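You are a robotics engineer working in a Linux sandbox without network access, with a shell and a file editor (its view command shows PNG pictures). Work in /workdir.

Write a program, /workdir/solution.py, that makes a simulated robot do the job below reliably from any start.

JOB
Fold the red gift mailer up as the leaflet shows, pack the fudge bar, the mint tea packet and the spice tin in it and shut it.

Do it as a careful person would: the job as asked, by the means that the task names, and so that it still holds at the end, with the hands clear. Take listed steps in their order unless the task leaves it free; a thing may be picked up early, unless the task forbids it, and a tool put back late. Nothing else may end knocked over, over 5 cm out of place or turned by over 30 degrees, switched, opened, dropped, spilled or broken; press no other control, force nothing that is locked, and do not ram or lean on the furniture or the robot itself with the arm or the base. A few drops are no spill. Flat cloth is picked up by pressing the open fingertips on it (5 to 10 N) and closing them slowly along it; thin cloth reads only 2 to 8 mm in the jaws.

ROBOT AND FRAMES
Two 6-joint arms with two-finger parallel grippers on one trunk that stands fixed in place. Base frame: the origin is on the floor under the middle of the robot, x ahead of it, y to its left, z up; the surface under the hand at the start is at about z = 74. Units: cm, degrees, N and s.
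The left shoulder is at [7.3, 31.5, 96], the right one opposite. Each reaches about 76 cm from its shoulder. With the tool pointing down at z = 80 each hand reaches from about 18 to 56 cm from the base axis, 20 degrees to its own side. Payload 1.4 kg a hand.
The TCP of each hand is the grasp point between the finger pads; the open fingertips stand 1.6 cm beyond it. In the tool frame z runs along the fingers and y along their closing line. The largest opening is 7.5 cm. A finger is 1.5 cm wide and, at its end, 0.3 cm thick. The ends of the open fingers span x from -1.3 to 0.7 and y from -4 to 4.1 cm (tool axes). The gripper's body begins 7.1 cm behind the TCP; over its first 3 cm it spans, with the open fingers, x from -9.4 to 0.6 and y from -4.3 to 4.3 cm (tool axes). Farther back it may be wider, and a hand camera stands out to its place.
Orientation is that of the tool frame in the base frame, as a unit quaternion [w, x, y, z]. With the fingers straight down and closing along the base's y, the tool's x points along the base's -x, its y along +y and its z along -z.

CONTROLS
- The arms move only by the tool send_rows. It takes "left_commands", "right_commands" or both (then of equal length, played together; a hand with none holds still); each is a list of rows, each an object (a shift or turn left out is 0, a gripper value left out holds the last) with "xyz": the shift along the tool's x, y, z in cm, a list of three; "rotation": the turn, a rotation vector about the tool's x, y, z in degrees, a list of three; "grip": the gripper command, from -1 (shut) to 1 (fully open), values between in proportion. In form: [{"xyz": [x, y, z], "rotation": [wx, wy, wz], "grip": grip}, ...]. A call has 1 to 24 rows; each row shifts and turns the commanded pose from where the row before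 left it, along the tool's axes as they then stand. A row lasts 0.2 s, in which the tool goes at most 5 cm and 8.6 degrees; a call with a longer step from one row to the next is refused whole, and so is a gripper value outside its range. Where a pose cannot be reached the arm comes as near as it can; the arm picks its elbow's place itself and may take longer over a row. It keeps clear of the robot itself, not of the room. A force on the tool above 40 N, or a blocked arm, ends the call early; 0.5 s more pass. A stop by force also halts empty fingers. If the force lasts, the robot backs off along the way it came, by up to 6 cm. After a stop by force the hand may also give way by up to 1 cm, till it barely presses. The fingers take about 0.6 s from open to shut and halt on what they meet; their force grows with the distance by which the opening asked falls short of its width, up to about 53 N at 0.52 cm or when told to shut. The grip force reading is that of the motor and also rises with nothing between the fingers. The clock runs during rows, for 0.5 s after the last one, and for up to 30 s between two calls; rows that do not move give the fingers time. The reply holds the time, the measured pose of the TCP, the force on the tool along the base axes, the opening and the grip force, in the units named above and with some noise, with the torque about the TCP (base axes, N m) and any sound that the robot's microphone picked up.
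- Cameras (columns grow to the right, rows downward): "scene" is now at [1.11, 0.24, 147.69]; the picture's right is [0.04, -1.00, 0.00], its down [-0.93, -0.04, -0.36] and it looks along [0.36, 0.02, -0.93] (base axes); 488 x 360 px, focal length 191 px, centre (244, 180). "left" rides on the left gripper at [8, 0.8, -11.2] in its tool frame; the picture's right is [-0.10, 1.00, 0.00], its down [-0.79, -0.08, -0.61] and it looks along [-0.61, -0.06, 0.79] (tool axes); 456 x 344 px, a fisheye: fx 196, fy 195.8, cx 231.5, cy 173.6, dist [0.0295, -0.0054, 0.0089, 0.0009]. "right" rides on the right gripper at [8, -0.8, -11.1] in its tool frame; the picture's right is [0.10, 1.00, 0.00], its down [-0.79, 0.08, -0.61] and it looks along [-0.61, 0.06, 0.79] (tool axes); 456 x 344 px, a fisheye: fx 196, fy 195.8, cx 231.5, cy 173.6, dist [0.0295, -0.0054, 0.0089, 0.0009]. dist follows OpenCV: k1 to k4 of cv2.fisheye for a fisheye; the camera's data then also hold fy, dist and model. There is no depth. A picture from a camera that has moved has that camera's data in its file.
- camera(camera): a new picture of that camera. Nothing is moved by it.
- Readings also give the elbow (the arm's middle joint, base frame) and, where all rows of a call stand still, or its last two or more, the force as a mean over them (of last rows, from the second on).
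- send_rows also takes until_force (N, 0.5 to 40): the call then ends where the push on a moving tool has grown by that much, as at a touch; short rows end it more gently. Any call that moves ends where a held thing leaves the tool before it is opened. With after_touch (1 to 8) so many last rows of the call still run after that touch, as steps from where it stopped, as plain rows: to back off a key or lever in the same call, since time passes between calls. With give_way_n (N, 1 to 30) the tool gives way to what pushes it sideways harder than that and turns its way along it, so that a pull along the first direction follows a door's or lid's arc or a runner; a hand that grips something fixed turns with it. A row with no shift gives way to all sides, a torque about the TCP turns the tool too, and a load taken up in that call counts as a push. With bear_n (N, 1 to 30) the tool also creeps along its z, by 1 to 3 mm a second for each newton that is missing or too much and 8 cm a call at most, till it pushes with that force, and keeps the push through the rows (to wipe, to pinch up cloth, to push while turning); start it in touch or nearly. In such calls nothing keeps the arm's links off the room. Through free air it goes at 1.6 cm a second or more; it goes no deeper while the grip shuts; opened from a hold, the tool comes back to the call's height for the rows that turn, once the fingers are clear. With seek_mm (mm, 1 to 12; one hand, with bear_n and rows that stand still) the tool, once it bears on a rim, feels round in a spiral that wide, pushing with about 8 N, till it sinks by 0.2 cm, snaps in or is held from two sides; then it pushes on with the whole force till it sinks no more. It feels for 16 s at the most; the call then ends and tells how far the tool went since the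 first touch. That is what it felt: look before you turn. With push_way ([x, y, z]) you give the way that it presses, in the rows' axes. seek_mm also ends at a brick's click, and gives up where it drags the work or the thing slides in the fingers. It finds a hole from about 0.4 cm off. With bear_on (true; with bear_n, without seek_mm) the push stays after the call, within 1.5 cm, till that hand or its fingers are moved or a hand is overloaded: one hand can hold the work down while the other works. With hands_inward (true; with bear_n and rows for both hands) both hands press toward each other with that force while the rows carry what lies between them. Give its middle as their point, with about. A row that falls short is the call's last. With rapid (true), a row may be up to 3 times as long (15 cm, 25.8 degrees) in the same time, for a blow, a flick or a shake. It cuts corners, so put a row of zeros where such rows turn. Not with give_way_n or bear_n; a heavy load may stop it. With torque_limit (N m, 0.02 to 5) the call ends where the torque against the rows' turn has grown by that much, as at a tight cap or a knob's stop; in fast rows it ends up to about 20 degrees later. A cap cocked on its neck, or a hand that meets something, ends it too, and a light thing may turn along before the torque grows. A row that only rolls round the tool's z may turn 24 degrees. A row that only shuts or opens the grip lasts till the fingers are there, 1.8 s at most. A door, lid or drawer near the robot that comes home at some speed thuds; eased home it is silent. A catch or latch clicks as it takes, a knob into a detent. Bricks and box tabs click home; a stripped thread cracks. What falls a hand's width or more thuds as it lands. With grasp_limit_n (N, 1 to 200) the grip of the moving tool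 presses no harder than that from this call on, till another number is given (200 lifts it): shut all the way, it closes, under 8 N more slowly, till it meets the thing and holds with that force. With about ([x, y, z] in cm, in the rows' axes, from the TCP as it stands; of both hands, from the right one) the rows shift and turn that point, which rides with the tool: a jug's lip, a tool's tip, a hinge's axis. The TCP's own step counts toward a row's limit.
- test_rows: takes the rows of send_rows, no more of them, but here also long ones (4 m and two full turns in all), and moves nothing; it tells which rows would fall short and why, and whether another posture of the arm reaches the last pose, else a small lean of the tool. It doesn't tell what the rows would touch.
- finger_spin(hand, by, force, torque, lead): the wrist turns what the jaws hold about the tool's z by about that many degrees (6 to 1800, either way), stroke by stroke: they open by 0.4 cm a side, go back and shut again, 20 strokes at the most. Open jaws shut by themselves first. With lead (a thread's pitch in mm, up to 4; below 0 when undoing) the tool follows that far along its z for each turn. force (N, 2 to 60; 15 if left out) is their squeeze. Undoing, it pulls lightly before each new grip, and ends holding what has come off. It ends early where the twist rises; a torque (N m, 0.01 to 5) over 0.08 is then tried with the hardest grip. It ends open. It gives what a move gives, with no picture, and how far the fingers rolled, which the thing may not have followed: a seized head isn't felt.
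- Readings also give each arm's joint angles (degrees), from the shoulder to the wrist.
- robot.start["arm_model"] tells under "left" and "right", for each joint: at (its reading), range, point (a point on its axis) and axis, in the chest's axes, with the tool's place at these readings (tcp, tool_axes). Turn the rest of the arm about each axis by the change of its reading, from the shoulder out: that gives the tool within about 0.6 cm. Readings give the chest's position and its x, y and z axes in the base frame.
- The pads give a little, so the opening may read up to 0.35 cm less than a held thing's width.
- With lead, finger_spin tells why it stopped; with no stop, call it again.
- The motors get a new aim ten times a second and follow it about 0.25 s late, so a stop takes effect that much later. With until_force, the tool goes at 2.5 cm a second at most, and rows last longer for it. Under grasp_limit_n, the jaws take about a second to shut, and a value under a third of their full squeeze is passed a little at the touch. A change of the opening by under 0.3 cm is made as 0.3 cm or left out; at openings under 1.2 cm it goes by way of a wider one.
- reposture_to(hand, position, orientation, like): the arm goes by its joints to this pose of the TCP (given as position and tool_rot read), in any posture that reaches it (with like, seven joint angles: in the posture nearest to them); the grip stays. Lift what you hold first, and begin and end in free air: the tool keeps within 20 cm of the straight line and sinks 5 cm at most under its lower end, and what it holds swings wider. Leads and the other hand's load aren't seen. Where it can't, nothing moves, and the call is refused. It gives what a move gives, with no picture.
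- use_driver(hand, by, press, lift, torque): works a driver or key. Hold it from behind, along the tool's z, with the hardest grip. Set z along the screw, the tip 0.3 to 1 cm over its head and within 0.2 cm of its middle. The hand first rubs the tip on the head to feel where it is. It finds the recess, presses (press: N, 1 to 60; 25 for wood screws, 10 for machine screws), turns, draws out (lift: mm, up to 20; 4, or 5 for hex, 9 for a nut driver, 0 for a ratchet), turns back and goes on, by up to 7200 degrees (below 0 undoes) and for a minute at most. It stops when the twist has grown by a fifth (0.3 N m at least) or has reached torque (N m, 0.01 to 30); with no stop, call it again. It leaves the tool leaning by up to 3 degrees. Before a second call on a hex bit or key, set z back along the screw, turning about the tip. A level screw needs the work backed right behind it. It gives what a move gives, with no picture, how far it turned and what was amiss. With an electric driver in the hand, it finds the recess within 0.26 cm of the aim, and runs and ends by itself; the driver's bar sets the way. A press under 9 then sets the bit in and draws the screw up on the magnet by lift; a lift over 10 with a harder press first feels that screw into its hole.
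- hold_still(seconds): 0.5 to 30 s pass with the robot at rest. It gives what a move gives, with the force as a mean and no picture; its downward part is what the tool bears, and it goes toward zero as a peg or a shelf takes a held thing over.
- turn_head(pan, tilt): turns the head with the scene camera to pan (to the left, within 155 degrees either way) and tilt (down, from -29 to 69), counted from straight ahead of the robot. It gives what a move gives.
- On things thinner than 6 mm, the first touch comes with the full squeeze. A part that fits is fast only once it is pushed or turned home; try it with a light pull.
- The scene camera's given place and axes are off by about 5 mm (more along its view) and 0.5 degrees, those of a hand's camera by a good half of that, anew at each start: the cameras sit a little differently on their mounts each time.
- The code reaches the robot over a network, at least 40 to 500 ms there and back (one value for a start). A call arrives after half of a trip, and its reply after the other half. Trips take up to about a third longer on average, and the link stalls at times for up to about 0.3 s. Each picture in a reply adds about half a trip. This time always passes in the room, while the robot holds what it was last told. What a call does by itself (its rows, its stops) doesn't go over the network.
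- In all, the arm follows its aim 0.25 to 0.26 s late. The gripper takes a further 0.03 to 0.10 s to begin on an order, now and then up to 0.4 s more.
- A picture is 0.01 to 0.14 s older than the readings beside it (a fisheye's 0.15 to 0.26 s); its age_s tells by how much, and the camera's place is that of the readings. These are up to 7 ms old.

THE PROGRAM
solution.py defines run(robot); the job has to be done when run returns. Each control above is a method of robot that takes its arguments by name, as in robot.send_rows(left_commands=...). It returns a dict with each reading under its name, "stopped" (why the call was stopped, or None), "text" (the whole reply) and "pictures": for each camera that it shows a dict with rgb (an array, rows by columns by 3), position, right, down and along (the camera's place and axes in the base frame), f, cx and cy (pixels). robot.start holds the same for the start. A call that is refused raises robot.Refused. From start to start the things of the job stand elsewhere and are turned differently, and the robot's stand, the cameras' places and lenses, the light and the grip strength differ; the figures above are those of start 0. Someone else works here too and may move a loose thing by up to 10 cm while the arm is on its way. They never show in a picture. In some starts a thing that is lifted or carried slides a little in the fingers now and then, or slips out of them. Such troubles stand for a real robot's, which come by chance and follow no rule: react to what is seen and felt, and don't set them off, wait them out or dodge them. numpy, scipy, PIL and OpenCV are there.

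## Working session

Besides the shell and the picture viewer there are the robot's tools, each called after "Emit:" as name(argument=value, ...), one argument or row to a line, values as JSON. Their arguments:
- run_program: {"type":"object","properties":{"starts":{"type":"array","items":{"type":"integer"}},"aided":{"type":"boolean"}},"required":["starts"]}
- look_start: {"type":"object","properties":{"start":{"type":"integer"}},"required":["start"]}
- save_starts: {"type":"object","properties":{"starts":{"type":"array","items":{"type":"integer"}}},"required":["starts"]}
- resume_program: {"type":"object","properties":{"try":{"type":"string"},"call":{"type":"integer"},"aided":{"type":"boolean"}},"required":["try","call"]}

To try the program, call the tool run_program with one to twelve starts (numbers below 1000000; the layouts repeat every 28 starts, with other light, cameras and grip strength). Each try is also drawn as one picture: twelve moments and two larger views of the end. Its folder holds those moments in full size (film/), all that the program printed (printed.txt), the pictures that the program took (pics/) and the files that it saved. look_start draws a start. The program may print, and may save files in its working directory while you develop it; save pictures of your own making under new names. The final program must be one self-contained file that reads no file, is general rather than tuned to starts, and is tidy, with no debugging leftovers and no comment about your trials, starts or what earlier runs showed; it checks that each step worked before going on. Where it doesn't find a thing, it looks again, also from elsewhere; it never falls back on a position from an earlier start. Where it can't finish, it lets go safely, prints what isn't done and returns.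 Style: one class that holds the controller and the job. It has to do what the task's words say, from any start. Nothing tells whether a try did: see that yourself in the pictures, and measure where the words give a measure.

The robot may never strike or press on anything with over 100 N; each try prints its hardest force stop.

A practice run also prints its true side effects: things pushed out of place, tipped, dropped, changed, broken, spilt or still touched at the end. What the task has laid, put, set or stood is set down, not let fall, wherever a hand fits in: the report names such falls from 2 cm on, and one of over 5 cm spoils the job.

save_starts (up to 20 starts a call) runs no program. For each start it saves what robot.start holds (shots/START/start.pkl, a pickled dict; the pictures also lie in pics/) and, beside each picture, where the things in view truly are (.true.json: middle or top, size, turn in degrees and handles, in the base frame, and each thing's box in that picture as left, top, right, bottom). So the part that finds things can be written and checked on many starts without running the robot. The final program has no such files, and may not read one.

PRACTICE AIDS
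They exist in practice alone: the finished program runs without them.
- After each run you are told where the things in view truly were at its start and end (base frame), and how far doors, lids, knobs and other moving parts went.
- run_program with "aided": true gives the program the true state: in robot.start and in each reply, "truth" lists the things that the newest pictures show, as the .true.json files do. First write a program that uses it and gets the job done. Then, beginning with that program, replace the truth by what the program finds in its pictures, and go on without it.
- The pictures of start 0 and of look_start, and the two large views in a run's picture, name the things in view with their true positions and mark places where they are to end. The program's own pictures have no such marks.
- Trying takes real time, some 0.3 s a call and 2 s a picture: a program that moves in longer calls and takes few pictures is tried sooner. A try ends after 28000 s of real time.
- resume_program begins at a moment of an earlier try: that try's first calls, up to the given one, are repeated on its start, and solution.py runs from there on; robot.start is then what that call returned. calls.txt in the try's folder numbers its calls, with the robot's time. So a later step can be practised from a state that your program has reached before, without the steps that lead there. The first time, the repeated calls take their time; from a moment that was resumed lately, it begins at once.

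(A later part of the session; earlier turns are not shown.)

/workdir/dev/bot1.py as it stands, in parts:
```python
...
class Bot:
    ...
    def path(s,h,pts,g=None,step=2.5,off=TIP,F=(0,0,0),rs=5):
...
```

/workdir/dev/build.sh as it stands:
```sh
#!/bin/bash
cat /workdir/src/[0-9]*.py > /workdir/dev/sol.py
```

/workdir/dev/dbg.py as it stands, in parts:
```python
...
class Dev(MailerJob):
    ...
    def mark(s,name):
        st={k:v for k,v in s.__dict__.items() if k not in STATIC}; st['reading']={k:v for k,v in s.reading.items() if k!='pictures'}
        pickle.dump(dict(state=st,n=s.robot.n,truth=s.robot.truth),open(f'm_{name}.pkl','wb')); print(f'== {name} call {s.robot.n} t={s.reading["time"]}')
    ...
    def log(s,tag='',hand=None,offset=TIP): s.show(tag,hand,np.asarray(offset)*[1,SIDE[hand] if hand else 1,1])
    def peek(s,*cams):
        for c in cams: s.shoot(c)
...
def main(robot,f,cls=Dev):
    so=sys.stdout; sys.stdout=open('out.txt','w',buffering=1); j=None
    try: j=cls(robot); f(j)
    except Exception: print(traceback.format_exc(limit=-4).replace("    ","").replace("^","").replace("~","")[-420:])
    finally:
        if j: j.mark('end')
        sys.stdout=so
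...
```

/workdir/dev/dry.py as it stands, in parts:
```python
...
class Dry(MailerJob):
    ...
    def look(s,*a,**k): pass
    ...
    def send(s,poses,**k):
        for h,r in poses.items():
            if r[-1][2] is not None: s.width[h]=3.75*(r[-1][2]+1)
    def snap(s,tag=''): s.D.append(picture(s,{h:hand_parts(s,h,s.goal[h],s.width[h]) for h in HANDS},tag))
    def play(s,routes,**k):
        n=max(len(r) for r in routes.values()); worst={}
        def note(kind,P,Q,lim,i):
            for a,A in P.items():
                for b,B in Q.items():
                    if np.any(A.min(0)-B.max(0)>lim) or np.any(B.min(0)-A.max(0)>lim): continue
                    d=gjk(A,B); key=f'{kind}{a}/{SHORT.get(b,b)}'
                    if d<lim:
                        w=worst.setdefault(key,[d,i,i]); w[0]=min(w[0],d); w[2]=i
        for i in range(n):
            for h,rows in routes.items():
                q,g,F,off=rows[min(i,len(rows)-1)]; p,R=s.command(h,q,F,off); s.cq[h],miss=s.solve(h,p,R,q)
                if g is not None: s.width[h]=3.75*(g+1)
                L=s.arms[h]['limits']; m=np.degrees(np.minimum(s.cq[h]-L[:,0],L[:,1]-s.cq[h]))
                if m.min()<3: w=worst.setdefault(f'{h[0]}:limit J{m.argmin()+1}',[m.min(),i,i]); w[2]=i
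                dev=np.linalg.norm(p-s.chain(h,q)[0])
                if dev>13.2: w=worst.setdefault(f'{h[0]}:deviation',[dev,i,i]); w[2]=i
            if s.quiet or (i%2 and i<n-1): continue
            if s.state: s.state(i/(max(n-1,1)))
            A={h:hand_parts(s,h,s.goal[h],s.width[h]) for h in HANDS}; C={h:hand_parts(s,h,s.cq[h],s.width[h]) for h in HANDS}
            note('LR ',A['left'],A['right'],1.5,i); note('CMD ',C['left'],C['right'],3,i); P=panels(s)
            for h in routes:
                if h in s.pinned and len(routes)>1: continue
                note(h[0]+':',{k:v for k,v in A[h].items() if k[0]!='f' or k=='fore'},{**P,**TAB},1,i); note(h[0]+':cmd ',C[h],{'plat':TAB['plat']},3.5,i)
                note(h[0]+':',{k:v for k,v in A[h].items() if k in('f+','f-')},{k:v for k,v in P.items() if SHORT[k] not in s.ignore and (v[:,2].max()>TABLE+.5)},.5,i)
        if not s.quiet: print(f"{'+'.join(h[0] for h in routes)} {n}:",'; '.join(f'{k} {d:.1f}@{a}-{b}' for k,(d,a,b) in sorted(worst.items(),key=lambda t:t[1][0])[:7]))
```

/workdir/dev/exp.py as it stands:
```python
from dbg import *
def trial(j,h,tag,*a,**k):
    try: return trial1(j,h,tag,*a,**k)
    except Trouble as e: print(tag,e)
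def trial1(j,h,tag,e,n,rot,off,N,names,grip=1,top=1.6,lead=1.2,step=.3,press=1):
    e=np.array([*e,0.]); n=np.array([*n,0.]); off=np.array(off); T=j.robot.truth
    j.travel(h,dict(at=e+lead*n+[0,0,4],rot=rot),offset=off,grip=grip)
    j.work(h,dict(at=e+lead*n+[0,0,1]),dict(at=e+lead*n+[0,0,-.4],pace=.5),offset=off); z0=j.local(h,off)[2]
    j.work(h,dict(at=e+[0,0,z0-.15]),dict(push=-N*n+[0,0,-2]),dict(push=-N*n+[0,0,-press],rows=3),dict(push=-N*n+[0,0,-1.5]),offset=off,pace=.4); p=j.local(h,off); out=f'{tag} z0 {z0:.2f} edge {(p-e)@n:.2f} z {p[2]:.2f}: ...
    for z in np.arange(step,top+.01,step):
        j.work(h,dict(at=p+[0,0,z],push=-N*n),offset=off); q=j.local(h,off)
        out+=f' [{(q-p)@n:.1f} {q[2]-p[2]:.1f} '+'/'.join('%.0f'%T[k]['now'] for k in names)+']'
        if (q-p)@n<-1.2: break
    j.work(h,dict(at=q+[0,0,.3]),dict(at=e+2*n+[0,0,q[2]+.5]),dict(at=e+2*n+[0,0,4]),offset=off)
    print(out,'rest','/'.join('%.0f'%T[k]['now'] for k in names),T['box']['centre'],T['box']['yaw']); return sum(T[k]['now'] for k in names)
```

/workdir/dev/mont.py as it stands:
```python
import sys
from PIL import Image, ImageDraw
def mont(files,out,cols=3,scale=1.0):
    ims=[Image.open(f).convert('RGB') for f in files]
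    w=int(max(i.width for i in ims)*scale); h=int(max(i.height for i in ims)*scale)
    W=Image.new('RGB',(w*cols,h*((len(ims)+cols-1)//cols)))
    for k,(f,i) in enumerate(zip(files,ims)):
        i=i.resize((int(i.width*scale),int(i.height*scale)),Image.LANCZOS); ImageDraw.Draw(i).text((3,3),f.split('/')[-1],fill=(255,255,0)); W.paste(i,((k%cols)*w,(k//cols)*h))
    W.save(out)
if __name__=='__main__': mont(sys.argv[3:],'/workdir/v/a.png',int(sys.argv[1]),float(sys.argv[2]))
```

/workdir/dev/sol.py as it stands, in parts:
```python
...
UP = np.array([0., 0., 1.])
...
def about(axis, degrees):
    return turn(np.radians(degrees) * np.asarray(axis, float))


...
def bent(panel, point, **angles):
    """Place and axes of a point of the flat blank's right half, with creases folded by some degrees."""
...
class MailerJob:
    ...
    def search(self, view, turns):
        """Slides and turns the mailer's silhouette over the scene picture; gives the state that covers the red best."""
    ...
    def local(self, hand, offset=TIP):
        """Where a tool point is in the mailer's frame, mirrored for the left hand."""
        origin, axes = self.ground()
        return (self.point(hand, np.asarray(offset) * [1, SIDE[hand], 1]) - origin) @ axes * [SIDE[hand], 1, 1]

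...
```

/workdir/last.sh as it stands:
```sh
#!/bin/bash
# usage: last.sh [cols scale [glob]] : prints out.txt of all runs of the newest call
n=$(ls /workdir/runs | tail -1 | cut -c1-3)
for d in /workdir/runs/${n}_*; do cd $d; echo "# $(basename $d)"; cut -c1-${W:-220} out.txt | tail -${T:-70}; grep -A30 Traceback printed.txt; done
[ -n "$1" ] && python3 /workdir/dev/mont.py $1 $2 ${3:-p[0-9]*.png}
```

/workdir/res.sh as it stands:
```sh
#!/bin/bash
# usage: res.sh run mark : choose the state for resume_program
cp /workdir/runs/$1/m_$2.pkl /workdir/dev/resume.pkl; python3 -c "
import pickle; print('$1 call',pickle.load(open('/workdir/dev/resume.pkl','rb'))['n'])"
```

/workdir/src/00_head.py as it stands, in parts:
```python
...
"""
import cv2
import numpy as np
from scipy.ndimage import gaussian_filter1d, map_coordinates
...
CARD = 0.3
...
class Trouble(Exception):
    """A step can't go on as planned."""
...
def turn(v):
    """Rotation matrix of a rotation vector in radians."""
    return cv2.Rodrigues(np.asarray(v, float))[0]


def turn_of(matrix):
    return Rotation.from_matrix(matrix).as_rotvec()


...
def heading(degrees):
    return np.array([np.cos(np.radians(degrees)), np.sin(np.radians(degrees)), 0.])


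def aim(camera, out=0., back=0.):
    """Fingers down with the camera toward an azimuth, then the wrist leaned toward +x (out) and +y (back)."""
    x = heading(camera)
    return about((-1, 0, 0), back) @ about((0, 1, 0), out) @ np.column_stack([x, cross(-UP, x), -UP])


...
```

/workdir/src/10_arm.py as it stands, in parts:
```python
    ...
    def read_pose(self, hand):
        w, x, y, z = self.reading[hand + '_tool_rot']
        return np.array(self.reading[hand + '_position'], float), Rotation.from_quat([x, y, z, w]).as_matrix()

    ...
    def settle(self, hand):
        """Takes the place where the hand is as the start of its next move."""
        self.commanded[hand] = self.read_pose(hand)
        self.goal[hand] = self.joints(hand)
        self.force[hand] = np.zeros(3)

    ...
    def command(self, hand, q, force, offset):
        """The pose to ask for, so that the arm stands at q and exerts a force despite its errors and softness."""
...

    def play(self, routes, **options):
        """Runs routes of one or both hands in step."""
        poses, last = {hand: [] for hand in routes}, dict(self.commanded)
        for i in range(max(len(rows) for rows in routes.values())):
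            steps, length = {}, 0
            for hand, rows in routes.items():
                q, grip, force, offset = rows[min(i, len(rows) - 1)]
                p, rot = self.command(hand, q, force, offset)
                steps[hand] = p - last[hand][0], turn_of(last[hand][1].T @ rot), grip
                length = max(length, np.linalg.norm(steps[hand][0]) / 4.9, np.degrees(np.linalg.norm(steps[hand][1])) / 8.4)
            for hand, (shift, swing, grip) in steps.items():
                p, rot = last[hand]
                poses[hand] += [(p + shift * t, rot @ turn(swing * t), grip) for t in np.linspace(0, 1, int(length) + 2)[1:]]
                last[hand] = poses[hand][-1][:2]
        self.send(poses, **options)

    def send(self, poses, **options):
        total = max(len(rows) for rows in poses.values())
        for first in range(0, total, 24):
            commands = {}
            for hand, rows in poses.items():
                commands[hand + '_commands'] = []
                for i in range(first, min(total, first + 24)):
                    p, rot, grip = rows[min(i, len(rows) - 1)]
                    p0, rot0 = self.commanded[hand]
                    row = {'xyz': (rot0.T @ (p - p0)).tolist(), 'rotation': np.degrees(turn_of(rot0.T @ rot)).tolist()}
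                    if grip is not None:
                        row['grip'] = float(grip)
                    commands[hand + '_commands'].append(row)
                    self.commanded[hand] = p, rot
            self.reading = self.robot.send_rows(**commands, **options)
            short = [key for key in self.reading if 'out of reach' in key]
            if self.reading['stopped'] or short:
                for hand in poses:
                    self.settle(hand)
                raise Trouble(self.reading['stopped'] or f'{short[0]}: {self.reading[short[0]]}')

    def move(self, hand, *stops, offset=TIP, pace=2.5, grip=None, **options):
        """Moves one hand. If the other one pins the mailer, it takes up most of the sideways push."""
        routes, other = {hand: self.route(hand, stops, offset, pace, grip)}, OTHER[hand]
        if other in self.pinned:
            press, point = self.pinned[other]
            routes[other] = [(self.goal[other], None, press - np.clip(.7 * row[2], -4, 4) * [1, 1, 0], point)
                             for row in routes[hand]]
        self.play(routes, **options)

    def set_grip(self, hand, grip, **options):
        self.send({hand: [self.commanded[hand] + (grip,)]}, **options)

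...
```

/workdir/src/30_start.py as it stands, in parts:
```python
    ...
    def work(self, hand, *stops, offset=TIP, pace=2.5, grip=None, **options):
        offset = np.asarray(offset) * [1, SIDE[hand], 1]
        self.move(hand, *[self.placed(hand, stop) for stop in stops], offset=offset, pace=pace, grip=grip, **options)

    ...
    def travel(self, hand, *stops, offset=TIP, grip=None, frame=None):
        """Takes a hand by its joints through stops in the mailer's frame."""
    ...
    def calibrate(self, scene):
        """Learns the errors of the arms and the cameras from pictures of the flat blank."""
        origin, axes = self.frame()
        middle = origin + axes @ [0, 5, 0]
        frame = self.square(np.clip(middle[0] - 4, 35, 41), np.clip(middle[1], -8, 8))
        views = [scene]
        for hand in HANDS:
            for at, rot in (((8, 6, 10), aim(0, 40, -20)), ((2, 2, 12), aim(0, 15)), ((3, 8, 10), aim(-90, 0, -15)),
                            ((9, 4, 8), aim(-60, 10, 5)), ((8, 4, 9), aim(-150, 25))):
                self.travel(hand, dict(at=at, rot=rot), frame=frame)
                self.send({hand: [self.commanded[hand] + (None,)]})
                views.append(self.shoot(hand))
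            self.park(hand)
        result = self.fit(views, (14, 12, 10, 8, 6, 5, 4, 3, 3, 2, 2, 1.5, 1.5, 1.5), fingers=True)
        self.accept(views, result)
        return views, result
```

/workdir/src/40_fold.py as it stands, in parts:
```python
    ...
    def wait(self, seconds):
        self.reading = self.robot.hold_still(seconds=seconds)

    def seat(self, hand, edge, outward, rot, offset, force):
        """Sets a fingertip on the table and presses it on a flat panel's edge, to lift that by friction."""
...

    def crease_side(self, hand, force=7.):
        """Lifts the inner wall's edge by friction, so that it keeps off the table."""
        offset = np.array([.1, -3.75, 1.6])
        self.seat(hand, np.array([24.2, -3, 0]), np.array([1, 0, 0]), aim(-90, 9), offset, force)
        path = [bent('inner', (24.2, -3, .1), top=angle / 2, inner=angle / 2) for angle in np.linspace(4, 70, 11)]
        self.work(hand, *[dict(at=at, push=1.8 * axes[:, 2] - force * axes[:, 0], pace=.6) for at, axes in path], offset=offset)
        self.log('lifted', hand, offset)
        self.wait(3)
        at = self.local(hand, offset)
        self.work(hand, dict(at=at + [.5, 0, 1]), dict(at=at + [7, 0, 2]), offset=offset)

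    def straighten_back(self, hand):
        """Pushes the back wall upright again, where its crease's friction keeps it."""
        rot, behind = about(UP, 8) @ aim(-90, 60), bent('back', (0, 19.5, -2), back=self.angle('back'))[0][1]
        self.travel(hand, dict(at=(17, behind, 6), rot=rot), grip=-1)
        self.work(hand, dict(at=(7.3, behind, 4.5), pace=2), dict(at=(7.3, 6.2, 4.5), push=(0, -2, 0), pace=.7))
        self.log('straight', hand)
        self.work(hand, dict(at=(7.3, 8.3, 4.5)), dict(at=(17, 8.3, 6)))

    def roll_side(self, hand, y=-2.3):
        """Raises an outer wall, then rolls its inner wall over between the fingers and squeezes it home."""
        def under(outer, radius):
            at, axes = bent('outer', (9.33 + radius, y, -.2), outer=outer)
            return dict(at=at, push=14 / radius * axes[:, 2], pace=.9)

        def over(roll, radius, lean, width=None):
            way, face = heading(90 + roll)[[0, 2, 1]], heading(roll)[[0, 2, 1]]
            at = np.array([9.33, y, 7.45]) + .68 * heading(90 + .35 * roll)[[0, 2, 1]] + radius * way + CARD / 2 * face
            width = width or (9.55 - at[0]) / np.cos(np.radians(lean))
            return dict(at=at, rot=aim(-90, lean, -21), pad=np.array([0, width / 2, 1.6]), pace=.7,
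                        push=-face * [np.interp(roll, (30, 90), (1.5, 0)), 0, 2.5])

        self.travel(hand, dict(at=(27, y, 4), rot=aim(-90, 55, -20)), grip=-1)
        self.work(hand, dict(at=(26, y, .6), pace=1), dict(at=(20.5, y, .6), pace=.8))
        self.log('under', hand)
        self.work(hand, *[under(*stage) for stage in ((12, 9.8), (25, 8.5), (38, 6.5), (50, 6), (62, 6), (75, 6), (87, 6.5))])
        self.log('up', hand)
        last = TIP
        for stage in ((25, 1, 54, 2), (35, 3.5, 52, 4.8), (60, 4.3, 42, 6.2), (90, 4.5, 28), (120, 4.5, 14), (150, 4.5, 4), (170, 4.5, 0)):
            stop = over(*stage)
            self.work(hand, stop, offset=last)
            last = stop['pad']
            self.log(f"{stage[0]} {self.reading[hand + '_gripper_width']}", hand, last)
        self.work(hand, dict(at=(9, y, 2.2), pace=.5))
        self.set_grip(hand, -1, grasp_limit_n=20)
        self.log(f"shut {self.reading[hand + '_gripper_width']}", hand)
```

```bash
cd /workdir; python3 - <<'E'
p='src/10_arm.py'; s=open(p).read()
old=s[s.index("    def play("):s.index("    def move(")]
new='''    def play(self, routes, **options):
        """Runs routes of one or both hands in step."""
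        targets = []
        for i in range(max(len(rows) for rows in routes.values())):
            rows = {hand: rows[min(i, len(rows) - 1)] for hand, rows in routes.items()}
            targets.append({hand: (*self.command(hand, q, force, offset), grip) for hand, (q, grip, force, offset) in rows.items()})
        self.send(targets, **options)

    def send(self, targets, carrying=False, **options):
        """Commands poses and grips in turn. Card that slips from between the fingers doesn't end the move."""
        while targets:
            commands, reached = {hand + '_commands': [] for hand in targets[0]}, [0]
            while len(reached) <= 24 and reached[-1] < len(targets):
                target = targets[reached[-1]]
                steps = {hand: (self.commanded[hand][1].T @ (p - self.commanded[hand][0]), turn_of(self.commanded[hand][1].T @ rot))
                         for hand, (p, rot, _) in target.items()}
                parts = 1 + int(max(max(np.linalg.norm(shift) / 4.9, np.degrees(np.linalg.norm(swing)) / 8.4)
                                    for shift, swing in steps.values()))
                for hand, (shift, swing) in steps.items():
                    row = {'xyz': (shift / parts).tolist(), 'rotation': np.degrees(swing / parts).tolist()}
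                    if target[hand][2] is not None:
                        row['grip'] = float(target[hand][2])
                    commands[hand + '_commands'].append(row)
                    p, rot = self.commanded[hand]
                    self.commanded[hand] = p + rot @ shift / parts, rot @ turn(swing / parts)
                reached.append(reached[-1] + (parts == 1))
            self.reading = self.robot.send_rows(**commands, **options)
            stopped = self.reading['stopped'] or next((f'{key}: {self.reading[key]}' for key in self.reading if 'out of reach' in key), '')
            row = re.search(r'row (\\d+)', stopped)
            if 'left the tool' in stopped and not carrying:
                self.commanded.update({hand: self.read_pose(hand) for hand in targets[0]})
                targets = targets[min(reached[min(int(row[1]), len(reached) - 1) if row else -1], len(targets) - 1):]
            elif stopped:
                for hand in targets[0]:
                    self.settle(hand)
                raise Trouble(stopped)
            else:
                targets = targets[reached[-1]:]

'''
s=s.replace(old,new)
s=s.replace("self.send({hand: [self.commanded[hand] + (grip,)]}, **options)","self.send([{hand: (*self.commanded[hand], grip)}], **options)")
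open(p,'w').write(s)
p='src/00_head.py'; s=open(p).read(); s=s.replace('import cv2\n','import re\n\nimport cv2\n',1); open(p,'w').write(s)
p='src/30_start.py'; s=open(p).read(); s=s.replace("self.send({hand: [self.commanded[hand] + (None,)]})","self.set_grip(hand, None)"); open(p,'w').write(s)
p='dev/dry.py'; s=open(p).read(); s=s.replace("""        for h,r in poses.items():
            if r[-1][2] is not None: s.width[h]=3.75*(r[-1][2]+1)""","""        for h,r in poses[-1].items():
            if r[2] is not None: s.width[h]=3.75*(r[2]+1)"""); open(p,'w').write(s)
p='src/40_fold.py'; s=open(p).read()
old=s[s.index("        def over(roll"):s.index("        self.travel(hand, dict(at=(27, y, 4)")]
new='''        def over(roll, top, radius, lean, width=0.):
            way, face = heading(90 + roll)[[0, 2, 1]], heading(roll)[[0, 2, 1]]
            at = np.array([9.33, y, 7.45]) + .68 * heading(90 + top)[[0, 2, 1]] + radius * way + CARD / 2 * face
            width = max(width, (9.55 - at[0]) / np.cos(np.radians(lean)))
            return dict(at=at, rot=aim(-90, lean, -21), pad=np.array([0, width / 2, 1.6]), pace=.7,
                        push=-face * [np.interp(roll, (30, 100), (2.5, 0)), 0, 13 / radius])

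'''
s=s.replace(old,new)
s=s.replace("((25, 1, 54, 2), (35, 3.5, 52, 4.8), (60, 4.3, 42, 6.2), (90, 4.5, 28), (120, 4.5, 14), (150, 4.5, 4), (170, 4.5, 0))",
"((28, 0, 3, 52, 4), (50, 15, 3, 45, 4.5), (75, 30, 2.2, 32, 4), (100, 55, 1.6, 20), (120, 80, 1.6, 12), (135, 88, 3, 8), (155, 88, 4.5, 3), (170, 88, 4.5, 0))")
open(p,'w').write(s)
E
bash dev/build.sh; cat > solution.py <<'E'
import sys; sys.path.insert(0,'/workdir/dev')
from exp import *
def job(j):
    j.roll_side('right'); j.look(); j.mark('i')
    h='right'
    j.set_grip(h,0,grasp_limit_n=200); j.wait(1); j.look()
    j.work(h,dict(at=(9,-2.3,11))); j.look()
def run(robot): main(robot,job)
E
./res.sh 049_start12 h
```

```text
049_start12 call 149
```

Emit:
resume_program(
  try="049_start12",
  call=149,
  aided=true,
)

```text
start 12: the program ran to its end; ended at 391 s after 19 calls; force stops 0; side effects: treats front is still touched; picture: runs/050_start12/film.png
truly, at the start (base frame, cm): red gift mailer middle [42.2, 1.8, 74.1], turned -96.0 degrees; fudge bar middle [56.1, 19.9, 74.9], turned 15.0 degrees; red gift mailer inside top [42.6, 1.8, 74.3], turned -96.0 degrees; mint tea packet middle [46.1, 33.8, 74.9], turned 78.0 degrees; spice tin middle [44.4, -36.0, 74.9], turned -123.0 degrees; red gift mailer right front ear middle [31.9, -8.7, 74.1], turned to -0.0 degrees (shut 90.0, open 0.0); red gift mailer right wall top middle [40.5, -15.1, 74.1], turned to 0.0 degrees (shut 90.0, open 0.0); red gift mailer right outer wall middle [40.9, -11.1, 74.1], turned to -0.0 degrees (shut 90.0, open 0.0); red gift mailer right inner wall middle [40.1, -19.0, 74.1], turned to 0.0 degrees (shut 90.0, open 0.0); red gift mailer front wall middle [33.0, 2.8, 74.1], turned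 to -0.0 degrees (shut 90.0, open 0.0); red gift mailer right back ear middle [50.1, -10.6, 74.1], turned to 0.0 degrees (shut 90.0, open 0.0); red gift mailer back wall middle [51.5, 0.8, 74.1], turned to -0.0 degrees (shut 90.0, open 0.0); red gift mailer left front ear middle [34.3, 14.2, 74.1], turned to -0.0 degrees (shut 90.0, open 0.0); red gift mailer right lid wing middle [59.4, -11.0, 74.1], turned to 0.0 degrees (shut 90.0, open 0.0); red gift mailer left outer wall middle [43.6, 14.7, 74.1], turned to -0.0 degrees (shut 90.0, open 0.0); red gift mailer lid middle [60.6, -0.1, 74.1], turned to -0.0 degrees (shut 90.0, open 0.0)
truly, at the end (base frame, cm): red gift mailer middle [37.2, 1.6, 74.2], turned -91.0 degrees; fudge bar middle [56.2, 19.9, 74.9], turned 15.0 degrees; red gift mailer inside top [37.6, 1.6, 74.3], turned -91.0 degrees; spice tin middle [44.4, -36.0, 74.9], turned -123.0 degrees; red gift mailer front wall middle [31.3, 1.7, 77.8], turned to 87.5 degrees (shut 90.0, open 0.0); red gift mailer right inner wall middle [37.0, -9.1, 81.9], turned to 80.5 degrees (shut 90.0, open 0.0); red gift mailer left front ear middle [31.5, 13.2, 77.7], turned to -1.1 degrees (shut 90.0, open 0.0); red gift mailer right wall top middle [36.9, -12.4, 80.2], turned to 26.1 degrees (shut 90.0, open 0.0); red gift mailer right front ear middle [33.7, -7.4, 77.8], turned to 89.2 degrees (shut 90.0, open 0.0); red gift mailer right lid wing middle [43.4, -9.5, 86.9], turned to 1.1 degrees (shut 90.0, open 0.0); red gift mailer right outer wall middle [37.0, -10.1, 77.0], turned to 51.3 degrees (shut 90.0, open 0.0); red gift mailer right back ear middle [40.4, -7.5, 77.8], turned to 88.8 degrees (shut 90.0, open 0.0); red gift mailer left outer wall middle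 [37.4, 14.6, 74.2], turned to 0.0 degrees (shut 90.0, open 0.0); red gift mailer back wall middle [43.0, 1.5, 77.8], turned to 86.3 degrees (shut 90.0, open 0.0); red gift mailer lid middle [43.6, 1.5, 86.9], turned to -0.0 degrees (shut 90.0, open 0.0); red gift mailer left back ear middle [44.5, 12.6, 77.6], turned to -29.5 degrees (shut 90.0, open 0.0)
truly, parts that move: red gift mailer right front ear turns from 90 (shut) to 0 (open) degrees: -0 at the start, -0 to 94.9 on the way, 89.2 at the end; red gift mailer right wall top turns from 90 (shut) to 0 (open) degrees: 0 at the start, -0.4 to 53.6 on the way, 26.1 at the end; red gift mailer right outer wall turns from 90 (shut) to 0 (open) degrees: -0 at the start, -0 to 90.4 on the way, 51.3 at the end; red gift mailer right inner wall turns from 90 (shut) to 0 (open) degrees: 0 at the start, 0 to 139.8 on the way, 80.5 at the end; red gift mailer front wall turns from 90 (shut) to 0 (open) degrees: -0 at the start, -0 to 87.5 on the way, 87.5 at the end; red gift mailer right back ear turns from 90 (shut) to 0 (open) degrees: 0 at the start, 0 to 96.1 on the way, 88.8 at the end; red gift mailer back wall turns from 90 (shut) to 0 (open) degrees: -0 at the start, -0 to 86.3 on the way, 86.3 at the end; red gift mailer left front ear turns from 90 (shut) to 0 (open) degrees: -0 at the start, -1.1 to -0 on the way, -1.1 at the end
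```

```bash
cd /workdir; W=200 ./last.sh
```

```text
# 050_start12
151 under d 20.5,-2.3,0.6 at 20.7,-2.3,0.5 F 2,3,-3 | 37.2,1.6,74.2 -91 t0 front=87 back=86 lbe=-30 rfe=95 rbe=96 rt=2 ri=31
152 up d 10.0,-2.3,6.6 at 9.8,-1.9,7.0 F 2,4,-4 | 37.2,1.6,74.2 -91 t0 front=88 back=86 lbe=-30? rfe=95 rbe=96 ro=84 ri=28
153 28 3.98 d 8.1,-2.3,10.8 at 8.1,-2.6,10.3 F 1,0,-3 | 37.2,1.6,74.2 -91 t0 front=88 back=86 lbe=-30? rfe=95 rbe=96 ro=89 rt=3 ri=27
154 50 4.59 d 7.0,-2.3,10.2 at 7.1,-2.6,9.8 F 2,-1,-1 | 37.2,1.6,74.2 -91 t0 front=88 back=86 lbe=-30? rfe=95 rbe=96 ro=90 rt=9 ri=45
155 75 4.03 d 6.9,-2.3,8.8 at 7.0,-2.7,8.4 F -0,0,1 | 37.2,1.6,74.1 -91 t0 front=87 back=86 lbe=-30? rfe=95 rbe=96 ro=89 rt=14 ri=81
156 100 2.58 d 7.2,-2.3,7.7 at 7.5,-2.8,6.9 F 1,-3,4 | 37.2,1.6,74.2 -91 t0 front=87 back=86 lbe=-30? rfe=89 rbe=89 ro=88 rt=12 ri=127
157 120 2.58 d 7.2,-2.3,6.9 at 7.3,-2.8,6.1 F 2,-3,3 | 37.2,1.6,74.2 -91 t0 front=87 back=86 lbe=-30? rfe=89 rbe=89 ro=90 rt=10 ri=137
158 135 3.19 d 6.4,-2.3,5.5 at 6.5,-2.8,5.1 F 4,-3,3 | 37.2,1.6,74.2 -91 t0 front=87 back=86 lbe=-30? rfe=90 rbe=90 ro=90 rt=8 ri=139
159 155 2.94 d 6.6,-2.3,3.5 at 6.2,-2.4,3.9 F 5,-4,6 | 37.2,1.6,74.1 -91 t0 front=87 back=86 lbe=-30? rfe=90 rbe=90 ro=90 rt=12 ri=140
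160 170 1.93 d 7.7,-2.3,3.1 at 7.2,-2.3,3.7 F 4,-4,6 | 37.2,1.6,74.1 -91 t0 front=87 back=86 lbe=-30? rfe=90 rbe=90 ro=90 rt=33 ri=132
162 shut 1.15 d 9.0,-2.3,2.2 at 8.5,-2.1,2.9 F -1,-2,9 | 37.2,1.6,74.1 -91 t0 front=88 back=86 lbe=-30? rfe=90 rbe=90 ro=90 rt=51 ri=125
163 look | 37.2,1.6,74.1 -91 t0 front=88 back=86 lbe=-30? rfe=90 rbe=90 ro=90 rt=54 ri=124
== i call 163 t=384.8
166 look | 37.2,1.6,74.2 -91 t0 front=88 back=86 lbe=-30? rfe=90 rbe=90 ro=90 rt=44 ri=123
168 look | 37.2,1.6,74.2 -91 t0 front=87 back=86 lbe=-30? rfe=89 rbe=89 ro=51 rt=26 ri=80
== end call 168 t=390.7
```

```bash
cd /workdir; python3 - <<'E'
p='src/40_fold.py'; s=open(p).read()
s=s.replace("for angle in np.linspace(4, 70, 11)]","for angle in np.linspace(4, 36, 6)]")
s=s.replace("((28, 0, 3, 52, 4), (50, 15, 3, 45, 4.5), (75, 30, 2.2, 32, 4), (100, 55, 1.6, 20), (120, 80, 1.6, 12), (135, 88, 3, 8), (155, 88, 4.5, 3), (170, 88, 4.5, 0))",
"((14, 0, 1.6, 55, 3), (35, 18, 1.8, 50, 3.5), (55, 35, 1.8, 42, 3.5), (75, 50, 1.8, 32, 3.5), (100, 70, 1.8, 20), (120, 85, 2.2, 12), (135, 88, 3.5, 8), (155, 88, 4.5, 3), (170, 88, 4.5, 0))")
s=s.replace("push=-face * [np.interp(roll, (30, 100), (2.5, 0)), 0, 13 / radius])","push=-face * np.interp(roll, (10, 35), (2, 15 / (radius + .6))) * [roll < 90, 0, 1])")
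open(p,'w').write(s)
E
bash dev/build.sh; cat > solution.py <<'E'
import sys; sys.path.insert(0,'/workdir/dev')
from exp import *
def job(j):
    h='right'; rot=about(UP,8)@aim(-90,60)
    j.travel(h,dict(at=(17,10,6),rot=rot),grip=-1); j.work(h,dict(at=(7.3,10,4.5),pace=2),dict(at=(7.3,6.4,4.5),pace=.7))
    j.work(h,dict(at=(7.3,8.3,4.5)),dict(at=(17,8.3,6))); j.look(); j.mark('g')
    j.crease_side(h); j.look(); j.mark('h')
    j.roll_side('right'); j.look(); j.mark('i')
    j.set_grip(h,0,grasp_limit_n=200); j.wait(1); j.look()
    j.work(h,dict(at=(9,-2.3,11))); j.look()
def run(robot): main(robot,job)
E
./res.sh 046_start12 g
```

```text
046_start12 call 131
```

Emit:
resume_program(
  try="046_start12",
  call=131,
  aided=true,
)

```text
start 12: the program ran to its end; ended at 382 s after 30 calls; force stops 0; side effects: treats front is still touched; treats right inner is still touched; picture: runs/051_start12/film.png
truly, at the start (base frame, cm): red gift mailer middle [42.2, 1.8, 74.1], turned -96.0 degrees; fudge bar middle [56.1, 19.9, 74.9], turned 15.0 degrees; red gift mailer inside top [42.6, 1.8, 74.3], turned -96.0 degrees; mint tea packet middle [46.1, 33.8, 74.9], turned 78.0 degrees; spice tin middle [44.4, -36.0, 74.9], turned -123.0 degrees; red gift mailer right front ear middle [31.9, -8.7, 74.1], turned to -0.0 degrees (shut 90.0, open 0.0); red gift mailer right wall top middle [40.5, -15.1, 74.1], turned to 0.0 degrees (shut 90.0, open 0.0); red gift mailer right outer wall middle [40.9, -11.1, 74.1], turned to -0.0 degrees (shut 90.0, open 0.0); red gift mailer right inner wall middle [40.1, -19.0, 74.1], turned to 0.0 degrees (shut 90.0, open 0.0); red gift mailer front wall middle [33.0, 2.8, 74.1], turned to -0.0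 degrees (shut 90.0, open 0.0); red gift mailer right back ear middle [50.1, -10.6, 74.1], turned to 0.0 degrees (shut 90.0, open 0.0); red gift mailer back wall middle [51.5, 0.8, 74.1], turned to -0.0 degrees (shut 90.0, open 0.0); red gift mailer left front ear middle [34.3, 14.2, 74.1], turned to -0.0 degrees (shut 90.0, open 0.0); red gift mailer right lid wing middle [59.4, -11.0, 74.1], turned to 0.0 degrees (shut 90.0, open 0.0); red gift mailer left outer wall middle [43.6, 14.7, 74.1], turned to -0.0 degrees (shut 90.0, open 0.0); red gift mailer lid middle [60.6, -0.1, 74.1], turned to -0.0 degrees (shut 90.0, open 0.0)
truly, at the end (base frame, cm): red gift mailer middle [37.2, 3.4, 74.2], turned -87.0 degrees; fudge bar middle [56.2, 19.9, 74.9], turned 15.0 degrees; red gift mailer inside top [37.6, 3.4, 74.3], turned -87.0 degrees; spice tin middle [44.4, -36.0, 74.9], turned -123.0 degrees; red gift mailer right inner wall middle [37.7, -4.5, 85.5], turned to 10.0 degrees (shut 90.0, open 0.0); red gift mailer front wall middle [31.6, 3.1, 77.8], turned to 89.5 degrees (shut 90.0, open 0.0); red gift mailer right wall top middle [37.7, -5.8, 81.8], turned to 10.2 degrees (shut 90.0, open 0.0); red gift mailer left front ear middle [30.9, 14.6, 77.7], turned to -1.1 degrees (shut 90.0, open 0.0); red gift mailer right front ear middle [34.5, -5.3, 77.7], turned to 100.7 degrees (shut 90.0, open 0.0); red gift mailer right outer wall middle [37.8, -5.9, 77.8], turned to 90.6 degrees (shut 90.0, open 0.0); red gift mailer right lid wing middle [44.2, -7.2, 86.9], turned to 1.2 degrees (shut 90.0, open 0.0); red gift mailer right back ear middle [41.1, -5.1, 77.8], turned to 97.2 degrees (shut 90.0, open 0.0); red gift mailer left outer wall middle [36.5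, 16.4, 74.2], turned to 0.0 degrees (shut 90.0, open 0.0); red gift mailer back wall middle [43.1, 3.7, 77.8], turned to 86.7 degrees (shut 90.0, open 0.0); red gift mailer lid middle [43.6, 3.7, 86.9], turned to -0.0 degrees (shut 90.0, open 0.0); red gift mailer left back ear middle [43.7, 15.0, 77.6], turned to -29.5 degrees (shut 90.0, open 0.0)
truly, parts that move: red gift mailer right front ear turns from 90 (shut) to 0 (open) degrees: -0 at the start, -1.1 to 161.7 on the way, 100.7 at the end; red gift mailer right wall top turns from 90 (shut) to 0 (open) degrees: 0 at the start, -0.4 to 15.7 on the way, 10.2 at the end; red gift mailer right outer wall turns from 90 (shut) to 0 (open) degrees: -0 at the start, -0 to 90.7 on the way, 90.6 at the end; red gift mailer right inner wall turns from 90 (shut) to 0 (open) degrees: 0 at the start, 0 to 16.9 on the way, 10 at the end; red gift mailer front wall turns from 90 (shut) to 0 (open) degrees: -0 at the start, -0 to 89.6 on the way, 89.5 at the end; red gift mailer right back ear turns from 90 (shut) to 0 (open) degrees: 0 at the start, -60.2 to 162.6 on the way, 97.2 at the end; red gift mailer back wall turns from 90 (shut) to 0 (open) degrees: -0 at the start, -0 to 157.3 on the way, 86.7 at the end; red gift mailer left front ear turns from 90 (shut) to 0 (open) degrees: -0 at the start, -1.1 to -0 on the way, -1.1 at the end
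```

```bash
cd /workdir; W=200 ./last.sh
```

```text
# 051_start12
135 look | 37.2,1.5,74.2 -91 t0 front=87 back=87 lbe=-29 rfe=95 rbe=96
== g call 135 t=332.4
137 seated d 24.2,-3.0,-0.0 at 24.1,-2.9,0.2 F 7,-6,5 | 37.1,1.5,74.2 -91 t0 front=87 back=87 lbe=-29 rfe=95 rbe=96
138 lifted d 22.9,-3.0,4.4 at 23.1,-2.9,4.3 F 7,-0,-2 | 37.2,1.5,74.2 -91 t0 front=87 back=87 lbe=-29 rfe=95 rbe=96 rt=15 ri=16
141 look | 37.2,1.5,74.2 -91 t0 front=87 back=87 lbe=-29 rfe=95 rbe=96? ri=4
== h call 141 t=348.0
143 under d 20.5,-2.3,0.6 at 22.8,-0.1,0.4 F 13,3,1 | 37.3,2.7,74.2 -88 t0 front=89 back=87 lbe=-29 rfe=95 rbe=96? ri=4
144 up d 10.0,-2.3,6.6 at 9.9,-2.0,6.8 F 1,2,-4 | 37.2,3.4,74.2 -86 t0 front=90 back=87 lbe=-30 rfe=95 rbe=96 ro=70 ri=5
145 14 2.97 d 9.1,-2.3,9.7 at 8.9,-2.3,9.7 F 1,-2,-4 | 37.2,3.4,74.2 -86 t0 front=90 back=87 lbe=-30 rfe=95 rbe=96 ro=81 ri=5
146 35 3.56 d 8.2,-2.3,9.7 at 8.0,-2.8,9.3 F 1,1,-4 | 37.2,3.4,74.2 -87 t0 front=90 back=87 lbe=-30 rfe=95 rbe=96 ro=87 ri=5
147 55 3.56 d 7.6,-2.3,9.2 at 7.7,-3.4,8.3 F 2,-0,-3 | 37.2,3.4,74.2 -87 t0 front=90 back=87 lbe=-29 rfe=95 rbe=96 ro=90 rt=2 ri=5
148 75 3.56 d 7.1,-2.3,8.5 at 8.0,-3.4,7.6 F 4,-4,1 | 37.2,3.4,74.2 -87 t0 front=90 back=87 lbe=-29 rfe=95 rbe=96 ro=89 ri=5
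149 100 2.86 d 6.9,-2.3,7.5 at 8.8,-3.9,5.6 F 4,-5,2 | 37.2,3.4,74.2 -87 t0 front=90 back=87 lbe=-29 rfe=95 rbe=96 ro=83 rt=3 ri=6
150 120 2.86 d 6.7,-2.3,6.5 at 8.2,-3.7,5.1 F 5,-4,1 | 37.2,3.4,74.2 -87 t0 front=90 back=87 lbe=-29 rfe=95 rbe=96 ro=89 rt=3 ri=7
151 135 3.53 d 6.1,-2.3,5.1 at 8.4,-3.3,4.3 F 9,-4,6 | 37.2,3.4,74.1 -87 t0 front=90 back=87 lbe=-29 rfe=96 rbe=96 ro=90 rt=8 ri=7
152 155 2.8 d 6.6,-2.3,3.5 at 9.0,-3.1,3.5 F 10,-4,8 | 37.2,3.4,74.1 -87 t0 front=90 back=87 lbe=-29 rfe=98 rbe=96 ro=90 rt=11 ri=11
153 170 1.82 d 7.7,-2.3,3.1 at 9.3,-3.1,3.2 F 9,-5,7 | 37.2,3.4,74.1 -87 t0 front=90 back=87 lbe=-29 rfe=98 rbe=96 ro=90 rt=11 ri=12
155 shut 0.0 d 9.0,-2.3,2.2 at 10.3,-2.7,2.1 F 3,-2,6 | 37.2,3.4,74.1 -87 t0 front=90 back=87 lbe=-29 rfe=98 rbe=96 ro=90 rt=16 ri=14
156 look | 37.2,3.4,74.1 -87 t0 front=90 back=87 lbe=-29 rfe=98 rbe=96 ro=90 rt=16 ri=14
== i call 156 t=375.3
159 look | 37.2,3.4,74.1 -87 t0 front=90 back=87 lbe=-30 rfe=105 rbe=101 ro=91 rt=15 ri=7
161 look | 37.2,3.4,74.2 -87 t0 front=90 back=87 lbe=-30? rfe=101 rbe=97 ro=91 rt=10 ri=10
== end call 161 t=381.3
```

```bash
cd /workdir; python3 - <<'E'
p='src/40_fold.py'; s=open(p).read()
old=s[s.index("    def crease_side("):s.index("    def straighten_back(")]
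new='''    def crease_side(self, hand, force=7., y=-3.):
        """Lifts a side's far edge by friction, slips the finger under it and bends the outer crease."""
        def stop(outer, bend, depth, lean, along, across):
            at, axes = bent('inner', (24.2, y, .1), outer=outer, top=bend, inner=bend)
            return dict(at=at, push=across * axes[:, 2] - along * axes[:, 0], pace=.6, rot=aim(-90, lean, -outer / 5),
                        pad=np.array([.1, -3.75, 1.6 - depth]))

        first = stop(0, 0, 0, 9, 0, 0)
        self.seat(hand, np.array([24.2, y, 0]), np.array([1, 0, 0]), first['rot'], first['pad'], force)
        self.work(hand, *[stop(0, bend, 0, 9, force, 1.8) for bend in (2, 5, 8, 11)], offset=first['pad'])
        self.log('lifted', hand, first['pad'])
        stops = [stop(3, 11, 1, 25, .6 * force, 1.5), stop(12, 8, 2.2, 40, 1, 1), stop(30, 6, 2.5, 40, 0, 1), stop(52, 6, 2.5, 20, 0, 1)]
        last=first
        for s in stops:
            self.work(hand, s, offset=last['pad']); last=s
            self.log('wedge', hand, s['pad'])
        self.wait(3)
        self.work(hand, *[dict(stop(outer, 0, 2.5, 40, 0, 0), pace=2) for outer in (35, 12)], offset=stops[-1]['pad'])
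        self.work(hand, dict(at=self.local(hand) + [6, 0, 3]))

'''
s=s.replace(old,new)
old=s[s.index("        self.travel(hand, dict(at=(27, y, 4)"):s.index("        self.log('up', hand)")]
new='''        self.travel(hand, dict(at=(29, y, 3), rot=aim(-90, 55, -20)), grip=-1)
        self.work(hand, dict(at=(24, y, 1.3)), dict(at=(19, y, 1.3), pace=1.5))
        self.log('under', hand)
        self.work(hand, *[under(*stage) for stage in ((25, 8), (38, 6.5), (50, 6), (62, 6), (75, 6), (87, 6.5))])
'''
s=s.replace(old,new)
s=s.replace("((14, 0, 1.6, 55, 3), (35, 18, 1.8, 50, 3.5), (55, 35, 1.8, 42, 3.5), (75, 50, 1.8, 32, 3.5), (100, 70, 1.8, 20),","((8, 0, 1.5, 55, 3), (35, 20, 1.6, 50, 3.5), (55, 38, 1.6, 42, 3.5), (75, 55, 1.6, 32, 3.5), (100, 75, 1.7, 20),")
open(p,'w').write(s)
E
bash dev/build.sh; cat > solution.py <<'E'
import sys; sys.path.insert(0,'/workdir/dev')
from exp import *
def job(j):
    h='right'
    j.crease_side(h); j.look(); j.mark('h')
    j.roll_side('right'); j.look(); j.mark('i')
    j.set_grip(h,0,grasp_limit_n=200); j.wait(1); j.look()
    j.work(h,dict(at=(9,-2.3,11))); j.look()
def run(robot): main(robot,job)
E
./res.sh 051_start12 g
```

```text
051_start12 call 135
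```

Emit:
resume_program(
  try="051_start12",
  call=135,
  aided=true,
)

```text
start 12: the program ran to its end; ended at 389 s after 31 calls; force stops 0; side effects: treats front is still touched; picture: runs/052_start12/film.png
truly, at the start (base frame, cm): red gift mailer middle [42.2, 1.8, 74.1], turned -96.0 degrees; fudge bar middle [56.1, 19.9, 74.9], turned 15.0 degrees; red gift mailer inside top [42.6, 1.8, 74.3], turned -96.0 degrees; mint tea packet middle [46.1, 33.8, 74.9], turned 78.0 degrees; spice tin middle [44.4, -36.0, 74.9], turned -123.0 degrees; red gift mailer right front ear middle [31.9, -8.7, 74.1], turned to -0.0 degrees (shut 90.0, open 0.0); red gift mailer right wall top middle [40.5, -15.1, 74.1], turned to 0.0 degrees (shut 90.0, open 0.0); red gift mailer right outer wall middle [40.9, -11.1, 74.1], turned to -0.0 degrees (shut 90.0, open 0.0); red gift mailer right inner wall middle [40.1, -19.0, 74.1], turned to 0.0 degrees (shut 90.0, open 0.0); red gift mailer front wall middle [33.0, 2.8, 74.1], turned to -0.0 degrees (shut 90.0, open 0.0); red gift mailer right back ear middle [50.1, -10.6, 74.1], turned to 0.0 degrees (shut 90.0, open 0.0); red gift mailer back wall middle [51.5, 0.8, 74.1], turned to -0.0 degrees (shut 90.0, open 0.0); red gift mailer left front ear middle [34.3, 14.2, 74.1], turned to -0.0 degrees (shut 90.0, open 0.0); red gift mailer right lid wing middle [59.4, -11.0, 74.1], turned to 0.0 degrees (shut 90.0, open 0.0); red gift mailer left outer wall middle [43.6, 14.7, 74.1], turned to -0.0 degrees (shut 90.0, open 0.0); red gift mailer lid middle [60.6, -0.1, 74.1], turned to -0.0 degrees (shut 90.0, open 0.0)
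truly, at the end (base frame, cm): red gift mailer middle [37.2, 1.7, 74.2], turned -91.0 degrees; fudge bar middle [56.2, 19.9, 74.9], turned 15.0 degrees; red gift mailer inside top [37.6, 1.7, 74.3], turned -91.0 degrees; spice tin middle [44.4, -36.0, 74.9], turned -123.0 degrees; red gift mailer front wall middle [31.4, 1.7, 77.8], turned to 87.5 degrees (shut 90.0, open 0.0); red gift mailer right inner wall middle [37.1, -9.2, 82.5], turned to 37.8 degrees (shut 90.0, open 0.0); red gift mailer left front ear middle [31.5, 13.2, 77.7], turned to -1.1 degrees (shut 90.0, open 0.0); red gift mailer right wall top middle [37.0, -12.2, 80.1], turned to 57.2 degrees (shut 90.0, open 0.0); red gift mailer right front ear middle [33.8, -7.3, 77.8], turned to 89.1 degrees (shut 90.0, open 0.0); red gift mailer right lid wing middle [43.3, -9.3, 86.9], turned to 1.2 degrees (shut 90.0, open 0.0); red gift mailer right outer wall middle [37.0, -10.0, 77.0], turned to 50.3 degrees (shut 90.0, open 0.0); red gift mailer right back ear middle [40.4, -7.4, 77.8], turned to 89.0 degrees (shut 90.0, open 0.0); red gift mailer left outer wall middle [37.3, 14.7, 74.2], turned to 0.0 degrees (shut 90.0, open 0.0); red gift mailer back wall middle [43.0, 1.6, 77.8], turned to 87.3 degrees (shut 90.0, open 0.0); red gift mailer lid middle [43.4, 1.6, 86.9], turned to -0.0 degrees (shut 90.0, open 0.0); red gift mailer left back ear middle [44.4, 12.8, 77.6], turned to -29.5 degrees (shut 90.0, open 0.0)
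truly, parts that move: red gift mailer right front ear turns from 90 (shut) to 0 (open) degrees: -0 at the start, -0 to 94.9 on the way, 89.1 at the end; red gift mailer right wall top turns from 90 (shut) to 0 (open) degrees: 0 at the start, -3.2 to 98.1 on the way, 57.2 at the end; red gift mailer right outer wall turns from 90 (shut) to 0 (open) degrees: -0 at the start, -0 to 90.5 on the way, 50.3 at the end; red gift mailer right inner wall turns from 90 (shut) to 0 (open) degrees: 0 at the start, 0 to 68.7 on the way, 37.8 at the end; red gift mailer front wall turns from 90 (shut) to 0 (open) degrees: -0 at the start, -0 to 87.6 on the way, 87.5 at the end; red gift mailer right back ear turns from 90 (shut) to 0 (open) degrees: 0 at the start, 0 to 96.1 on the way, 89 at the end; red gift mailer back wall turns from 90 (shut) to 0 (open) degrees: -0 at the start, -0 to 87.3 on the way, 87.3 at the end; red gift mailer left front ear turns from 90 (shut) to 0 (open) degrees: -0 at the start, -1.1 to -0 on the way, -1.1 at the end
```

```bash
cd /workdir; W=200 ./last.sh
```

```text
# 052_start12
137 seated d 24.2,-3.0,-0.0 at 24.2,-2.9,0.2 F 7,-7,5 | 37.1,1.5,74.2 -91 t0 front=87 back=87 lbe=-29 rfe=95 rbe=96
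138 lifted d 23.7,-3.0,2.8 at 23.8,-2.9,2.8 F 7,-1,-3 | 37.2,1.5,74.2 -91 t0 front=87 back=87 lbe=-29 rfe=95 rbe=96 ro=2 rt=8 ri=8
139 wedge d 23.5,-3.0,3.6 at 24.2,-3.0,3.5 F 4,3,0 | 37.2,1.5,74.2 -91 t0 front=87 back=87 lbe=-29 rfe=95 rbe=96 rt=9 ri=9
140 wedge d 23.2,-3.0,5.1 at 25.0,-3.0,4.6 F 3,0,4 | 37.2,1.5,74.2 -91 t0 front=87 back=87 lbe=-29 rfe=95 rbe=96 rt=9 ri=9
141 wedge d 21.4,-3.0,8.8 at 22.4,-2.9,8.7 F 4,5,-0 | 37.2,1.6,74.2 -91 t0 front=87 back=87 lbe=-30 rfe=95 rbe=96 rt=15 ri=42
142 wedge d 17.3,-3.0,12.6 at 16.8,-2.7,12.7 F 0,-1,-4 | 37.2,1.6,74.2 -91 t0 front=88 back=87 lbe=-30 rfe=95 rbe=96 rt=-2 ri=25
146 look | 37.2,1.6,74.2 -91 t0 front=88 back=87 lbe=-30 rfe=95 rbe=96? rt=-2 ri=18
== h call 146 t=357.6
148 under d 19.0,-2.3,1.3 at 19.2,-2.3,1.2 F 2,4,-5 | 37.2,1.6,74.2 -91 t0 front=88 back=87 lbe=-30 rfe=95 rbe=96 ro=5 rt=5 ri=37
149 up d 10.0,-2.3,6.6 at 9.8,-2.1,6.9 F 2,2,-4 | 37.2,1.7,74.2 -91 t0 front=88 back=87 lbe=-29 rfe=95 rbe=96 ro=84 ri=25
150 8 2.97 d 9.3,-2.3,9.6 at 9.3,-2.1,9.8 F -1,0,-4 | 37.2,1.7,74.2 -91 t0 front=88 back=87 lbe=-29 rfe=95 rbe=96 ro=85 ri=25
151 35 3.58 d 8.3,-2.3,9.5 at 7.9,-2.4,9.6 F 3,-0,-3 | 37.2,1.7,74.2 -91 t0 front=88 back=87 lbe=-29? rfe=95 rbe=96 ro=90 rt=6 ri=35
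152 55 3.58 d 7.7,-2.3,9.0 at 7.5,-2.4,9.1 F 3,-0,-0 | 37.2,1.7,74.1 -91 t0 front=88 back=87 lbe=-29? rfe=95 rbe=96 ro=91 rt=12 ri=50
153 75 3.61 d 7.3,-2.3,8.4 at 7.1,-2.4,8.4 F 1,1,1 | 37.2,1.7,74.1 -91 t0 front=88 back=87 lbe=-29? rfe=95 rbe=96 ro=90 rt=32 ri=58
154 100 2.74 d 7.0,-2.3,7.5 at 7.1,-2.5,7.1 F 3,-4,6 | 37.2,1.7,74.1 -91 t0 front=88 back=87 lbe=-29? rfe=95 rbe=96 ro=90 rt=77 ri=56
155 120 3.05 d 6.7,-2.3,6.5 at 6.6,-2.6,6.2 F 3,-3,2 | 37.2,1.7,74.2 -91 t0 front=88 back=87 lbe=-29? rfe=91 rbe=91 ro=88 rt=84 ri=52
156 135 3.36 d 6.1,-2.3,5.1 at 5.9,-2.5,5.0 F 4,-4,3 | 37.2,1.7,74.2 -91 t0 front=88 back=87 lbe=-29? rfe=90 rbe=90 ro=89 rt=92 ri=53
157 155 2.77 d 6.6,-2.3,3.5 at 6.3,-2.3,3.6 F 4,-4,3 | 37.2,1.7,74.1 -91 t0 front=88 back=87 lbe=-30 rfe=89 rbe=89 ro=89 rt=98 ri=60
158 170 2.18 d 7.7,-2.3,3.1 at 7.0,-2.2,3.4 F 7,-4,3 | 37.2,1.7,74.2 -91 t0 front=88 back=87 lbe=-30 rfe=89 rbe=89 ro=89 rt=96 ri=67
160 shut 2.16 d 9.0,-2.3,2.2 at 8.0,-2.2,3.4 F -1,-4,14 | 37.2,1.7,74.1 -91 t0 front=88 back=87 lbe=-30 rfe=89 rbe=89 ro=89 rt=95 ri=69
161 look | 37.2,1.7,74.1 -91 t0 front=88 back=87 lbe=-30 rfe=89 rbe=89 ro=89 rt=95 ri=69
== i call 161 t=382.2
164 look | 37.2,1.7,74.2 -91 t0 front=88 back=87 lbe=-30 rfe=89 rbe=89 ro=89 rt=98 ri=64
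166 look | 37.2,1.7,74.2 -91 t0 front=88 back=87 lbe=-30? rfe=89 rbe=89 ro=50 rt=57 ri=38
== end call 166 t=388.2
```

```bash
cd /workdir; cat > solution.py <<'E'
import sys; sys.path.insert(0,'/workdir/dev')
from exp import *
def job(j):
    h='right'
    for f in (28,36,44,200):
        j.set_grip(h,-1,grasp_limit_n=f); j.wait(1); j.log(f"{f} {j.reading[h+'_gripper_width']} {j.reading[h+'_finger_force']}",h)
    j.mark('j')
    j.set_grip(h,0,grasp_limit_n=200); j.wait(1); j.look()
    j.work(h,dict(at=(9,-2.3,11))); j.look(); j.peek('right')
def run(robot): main(robot,job)
E
./res.sh 052_start12 i
```

```text
052_start12 call 161
```

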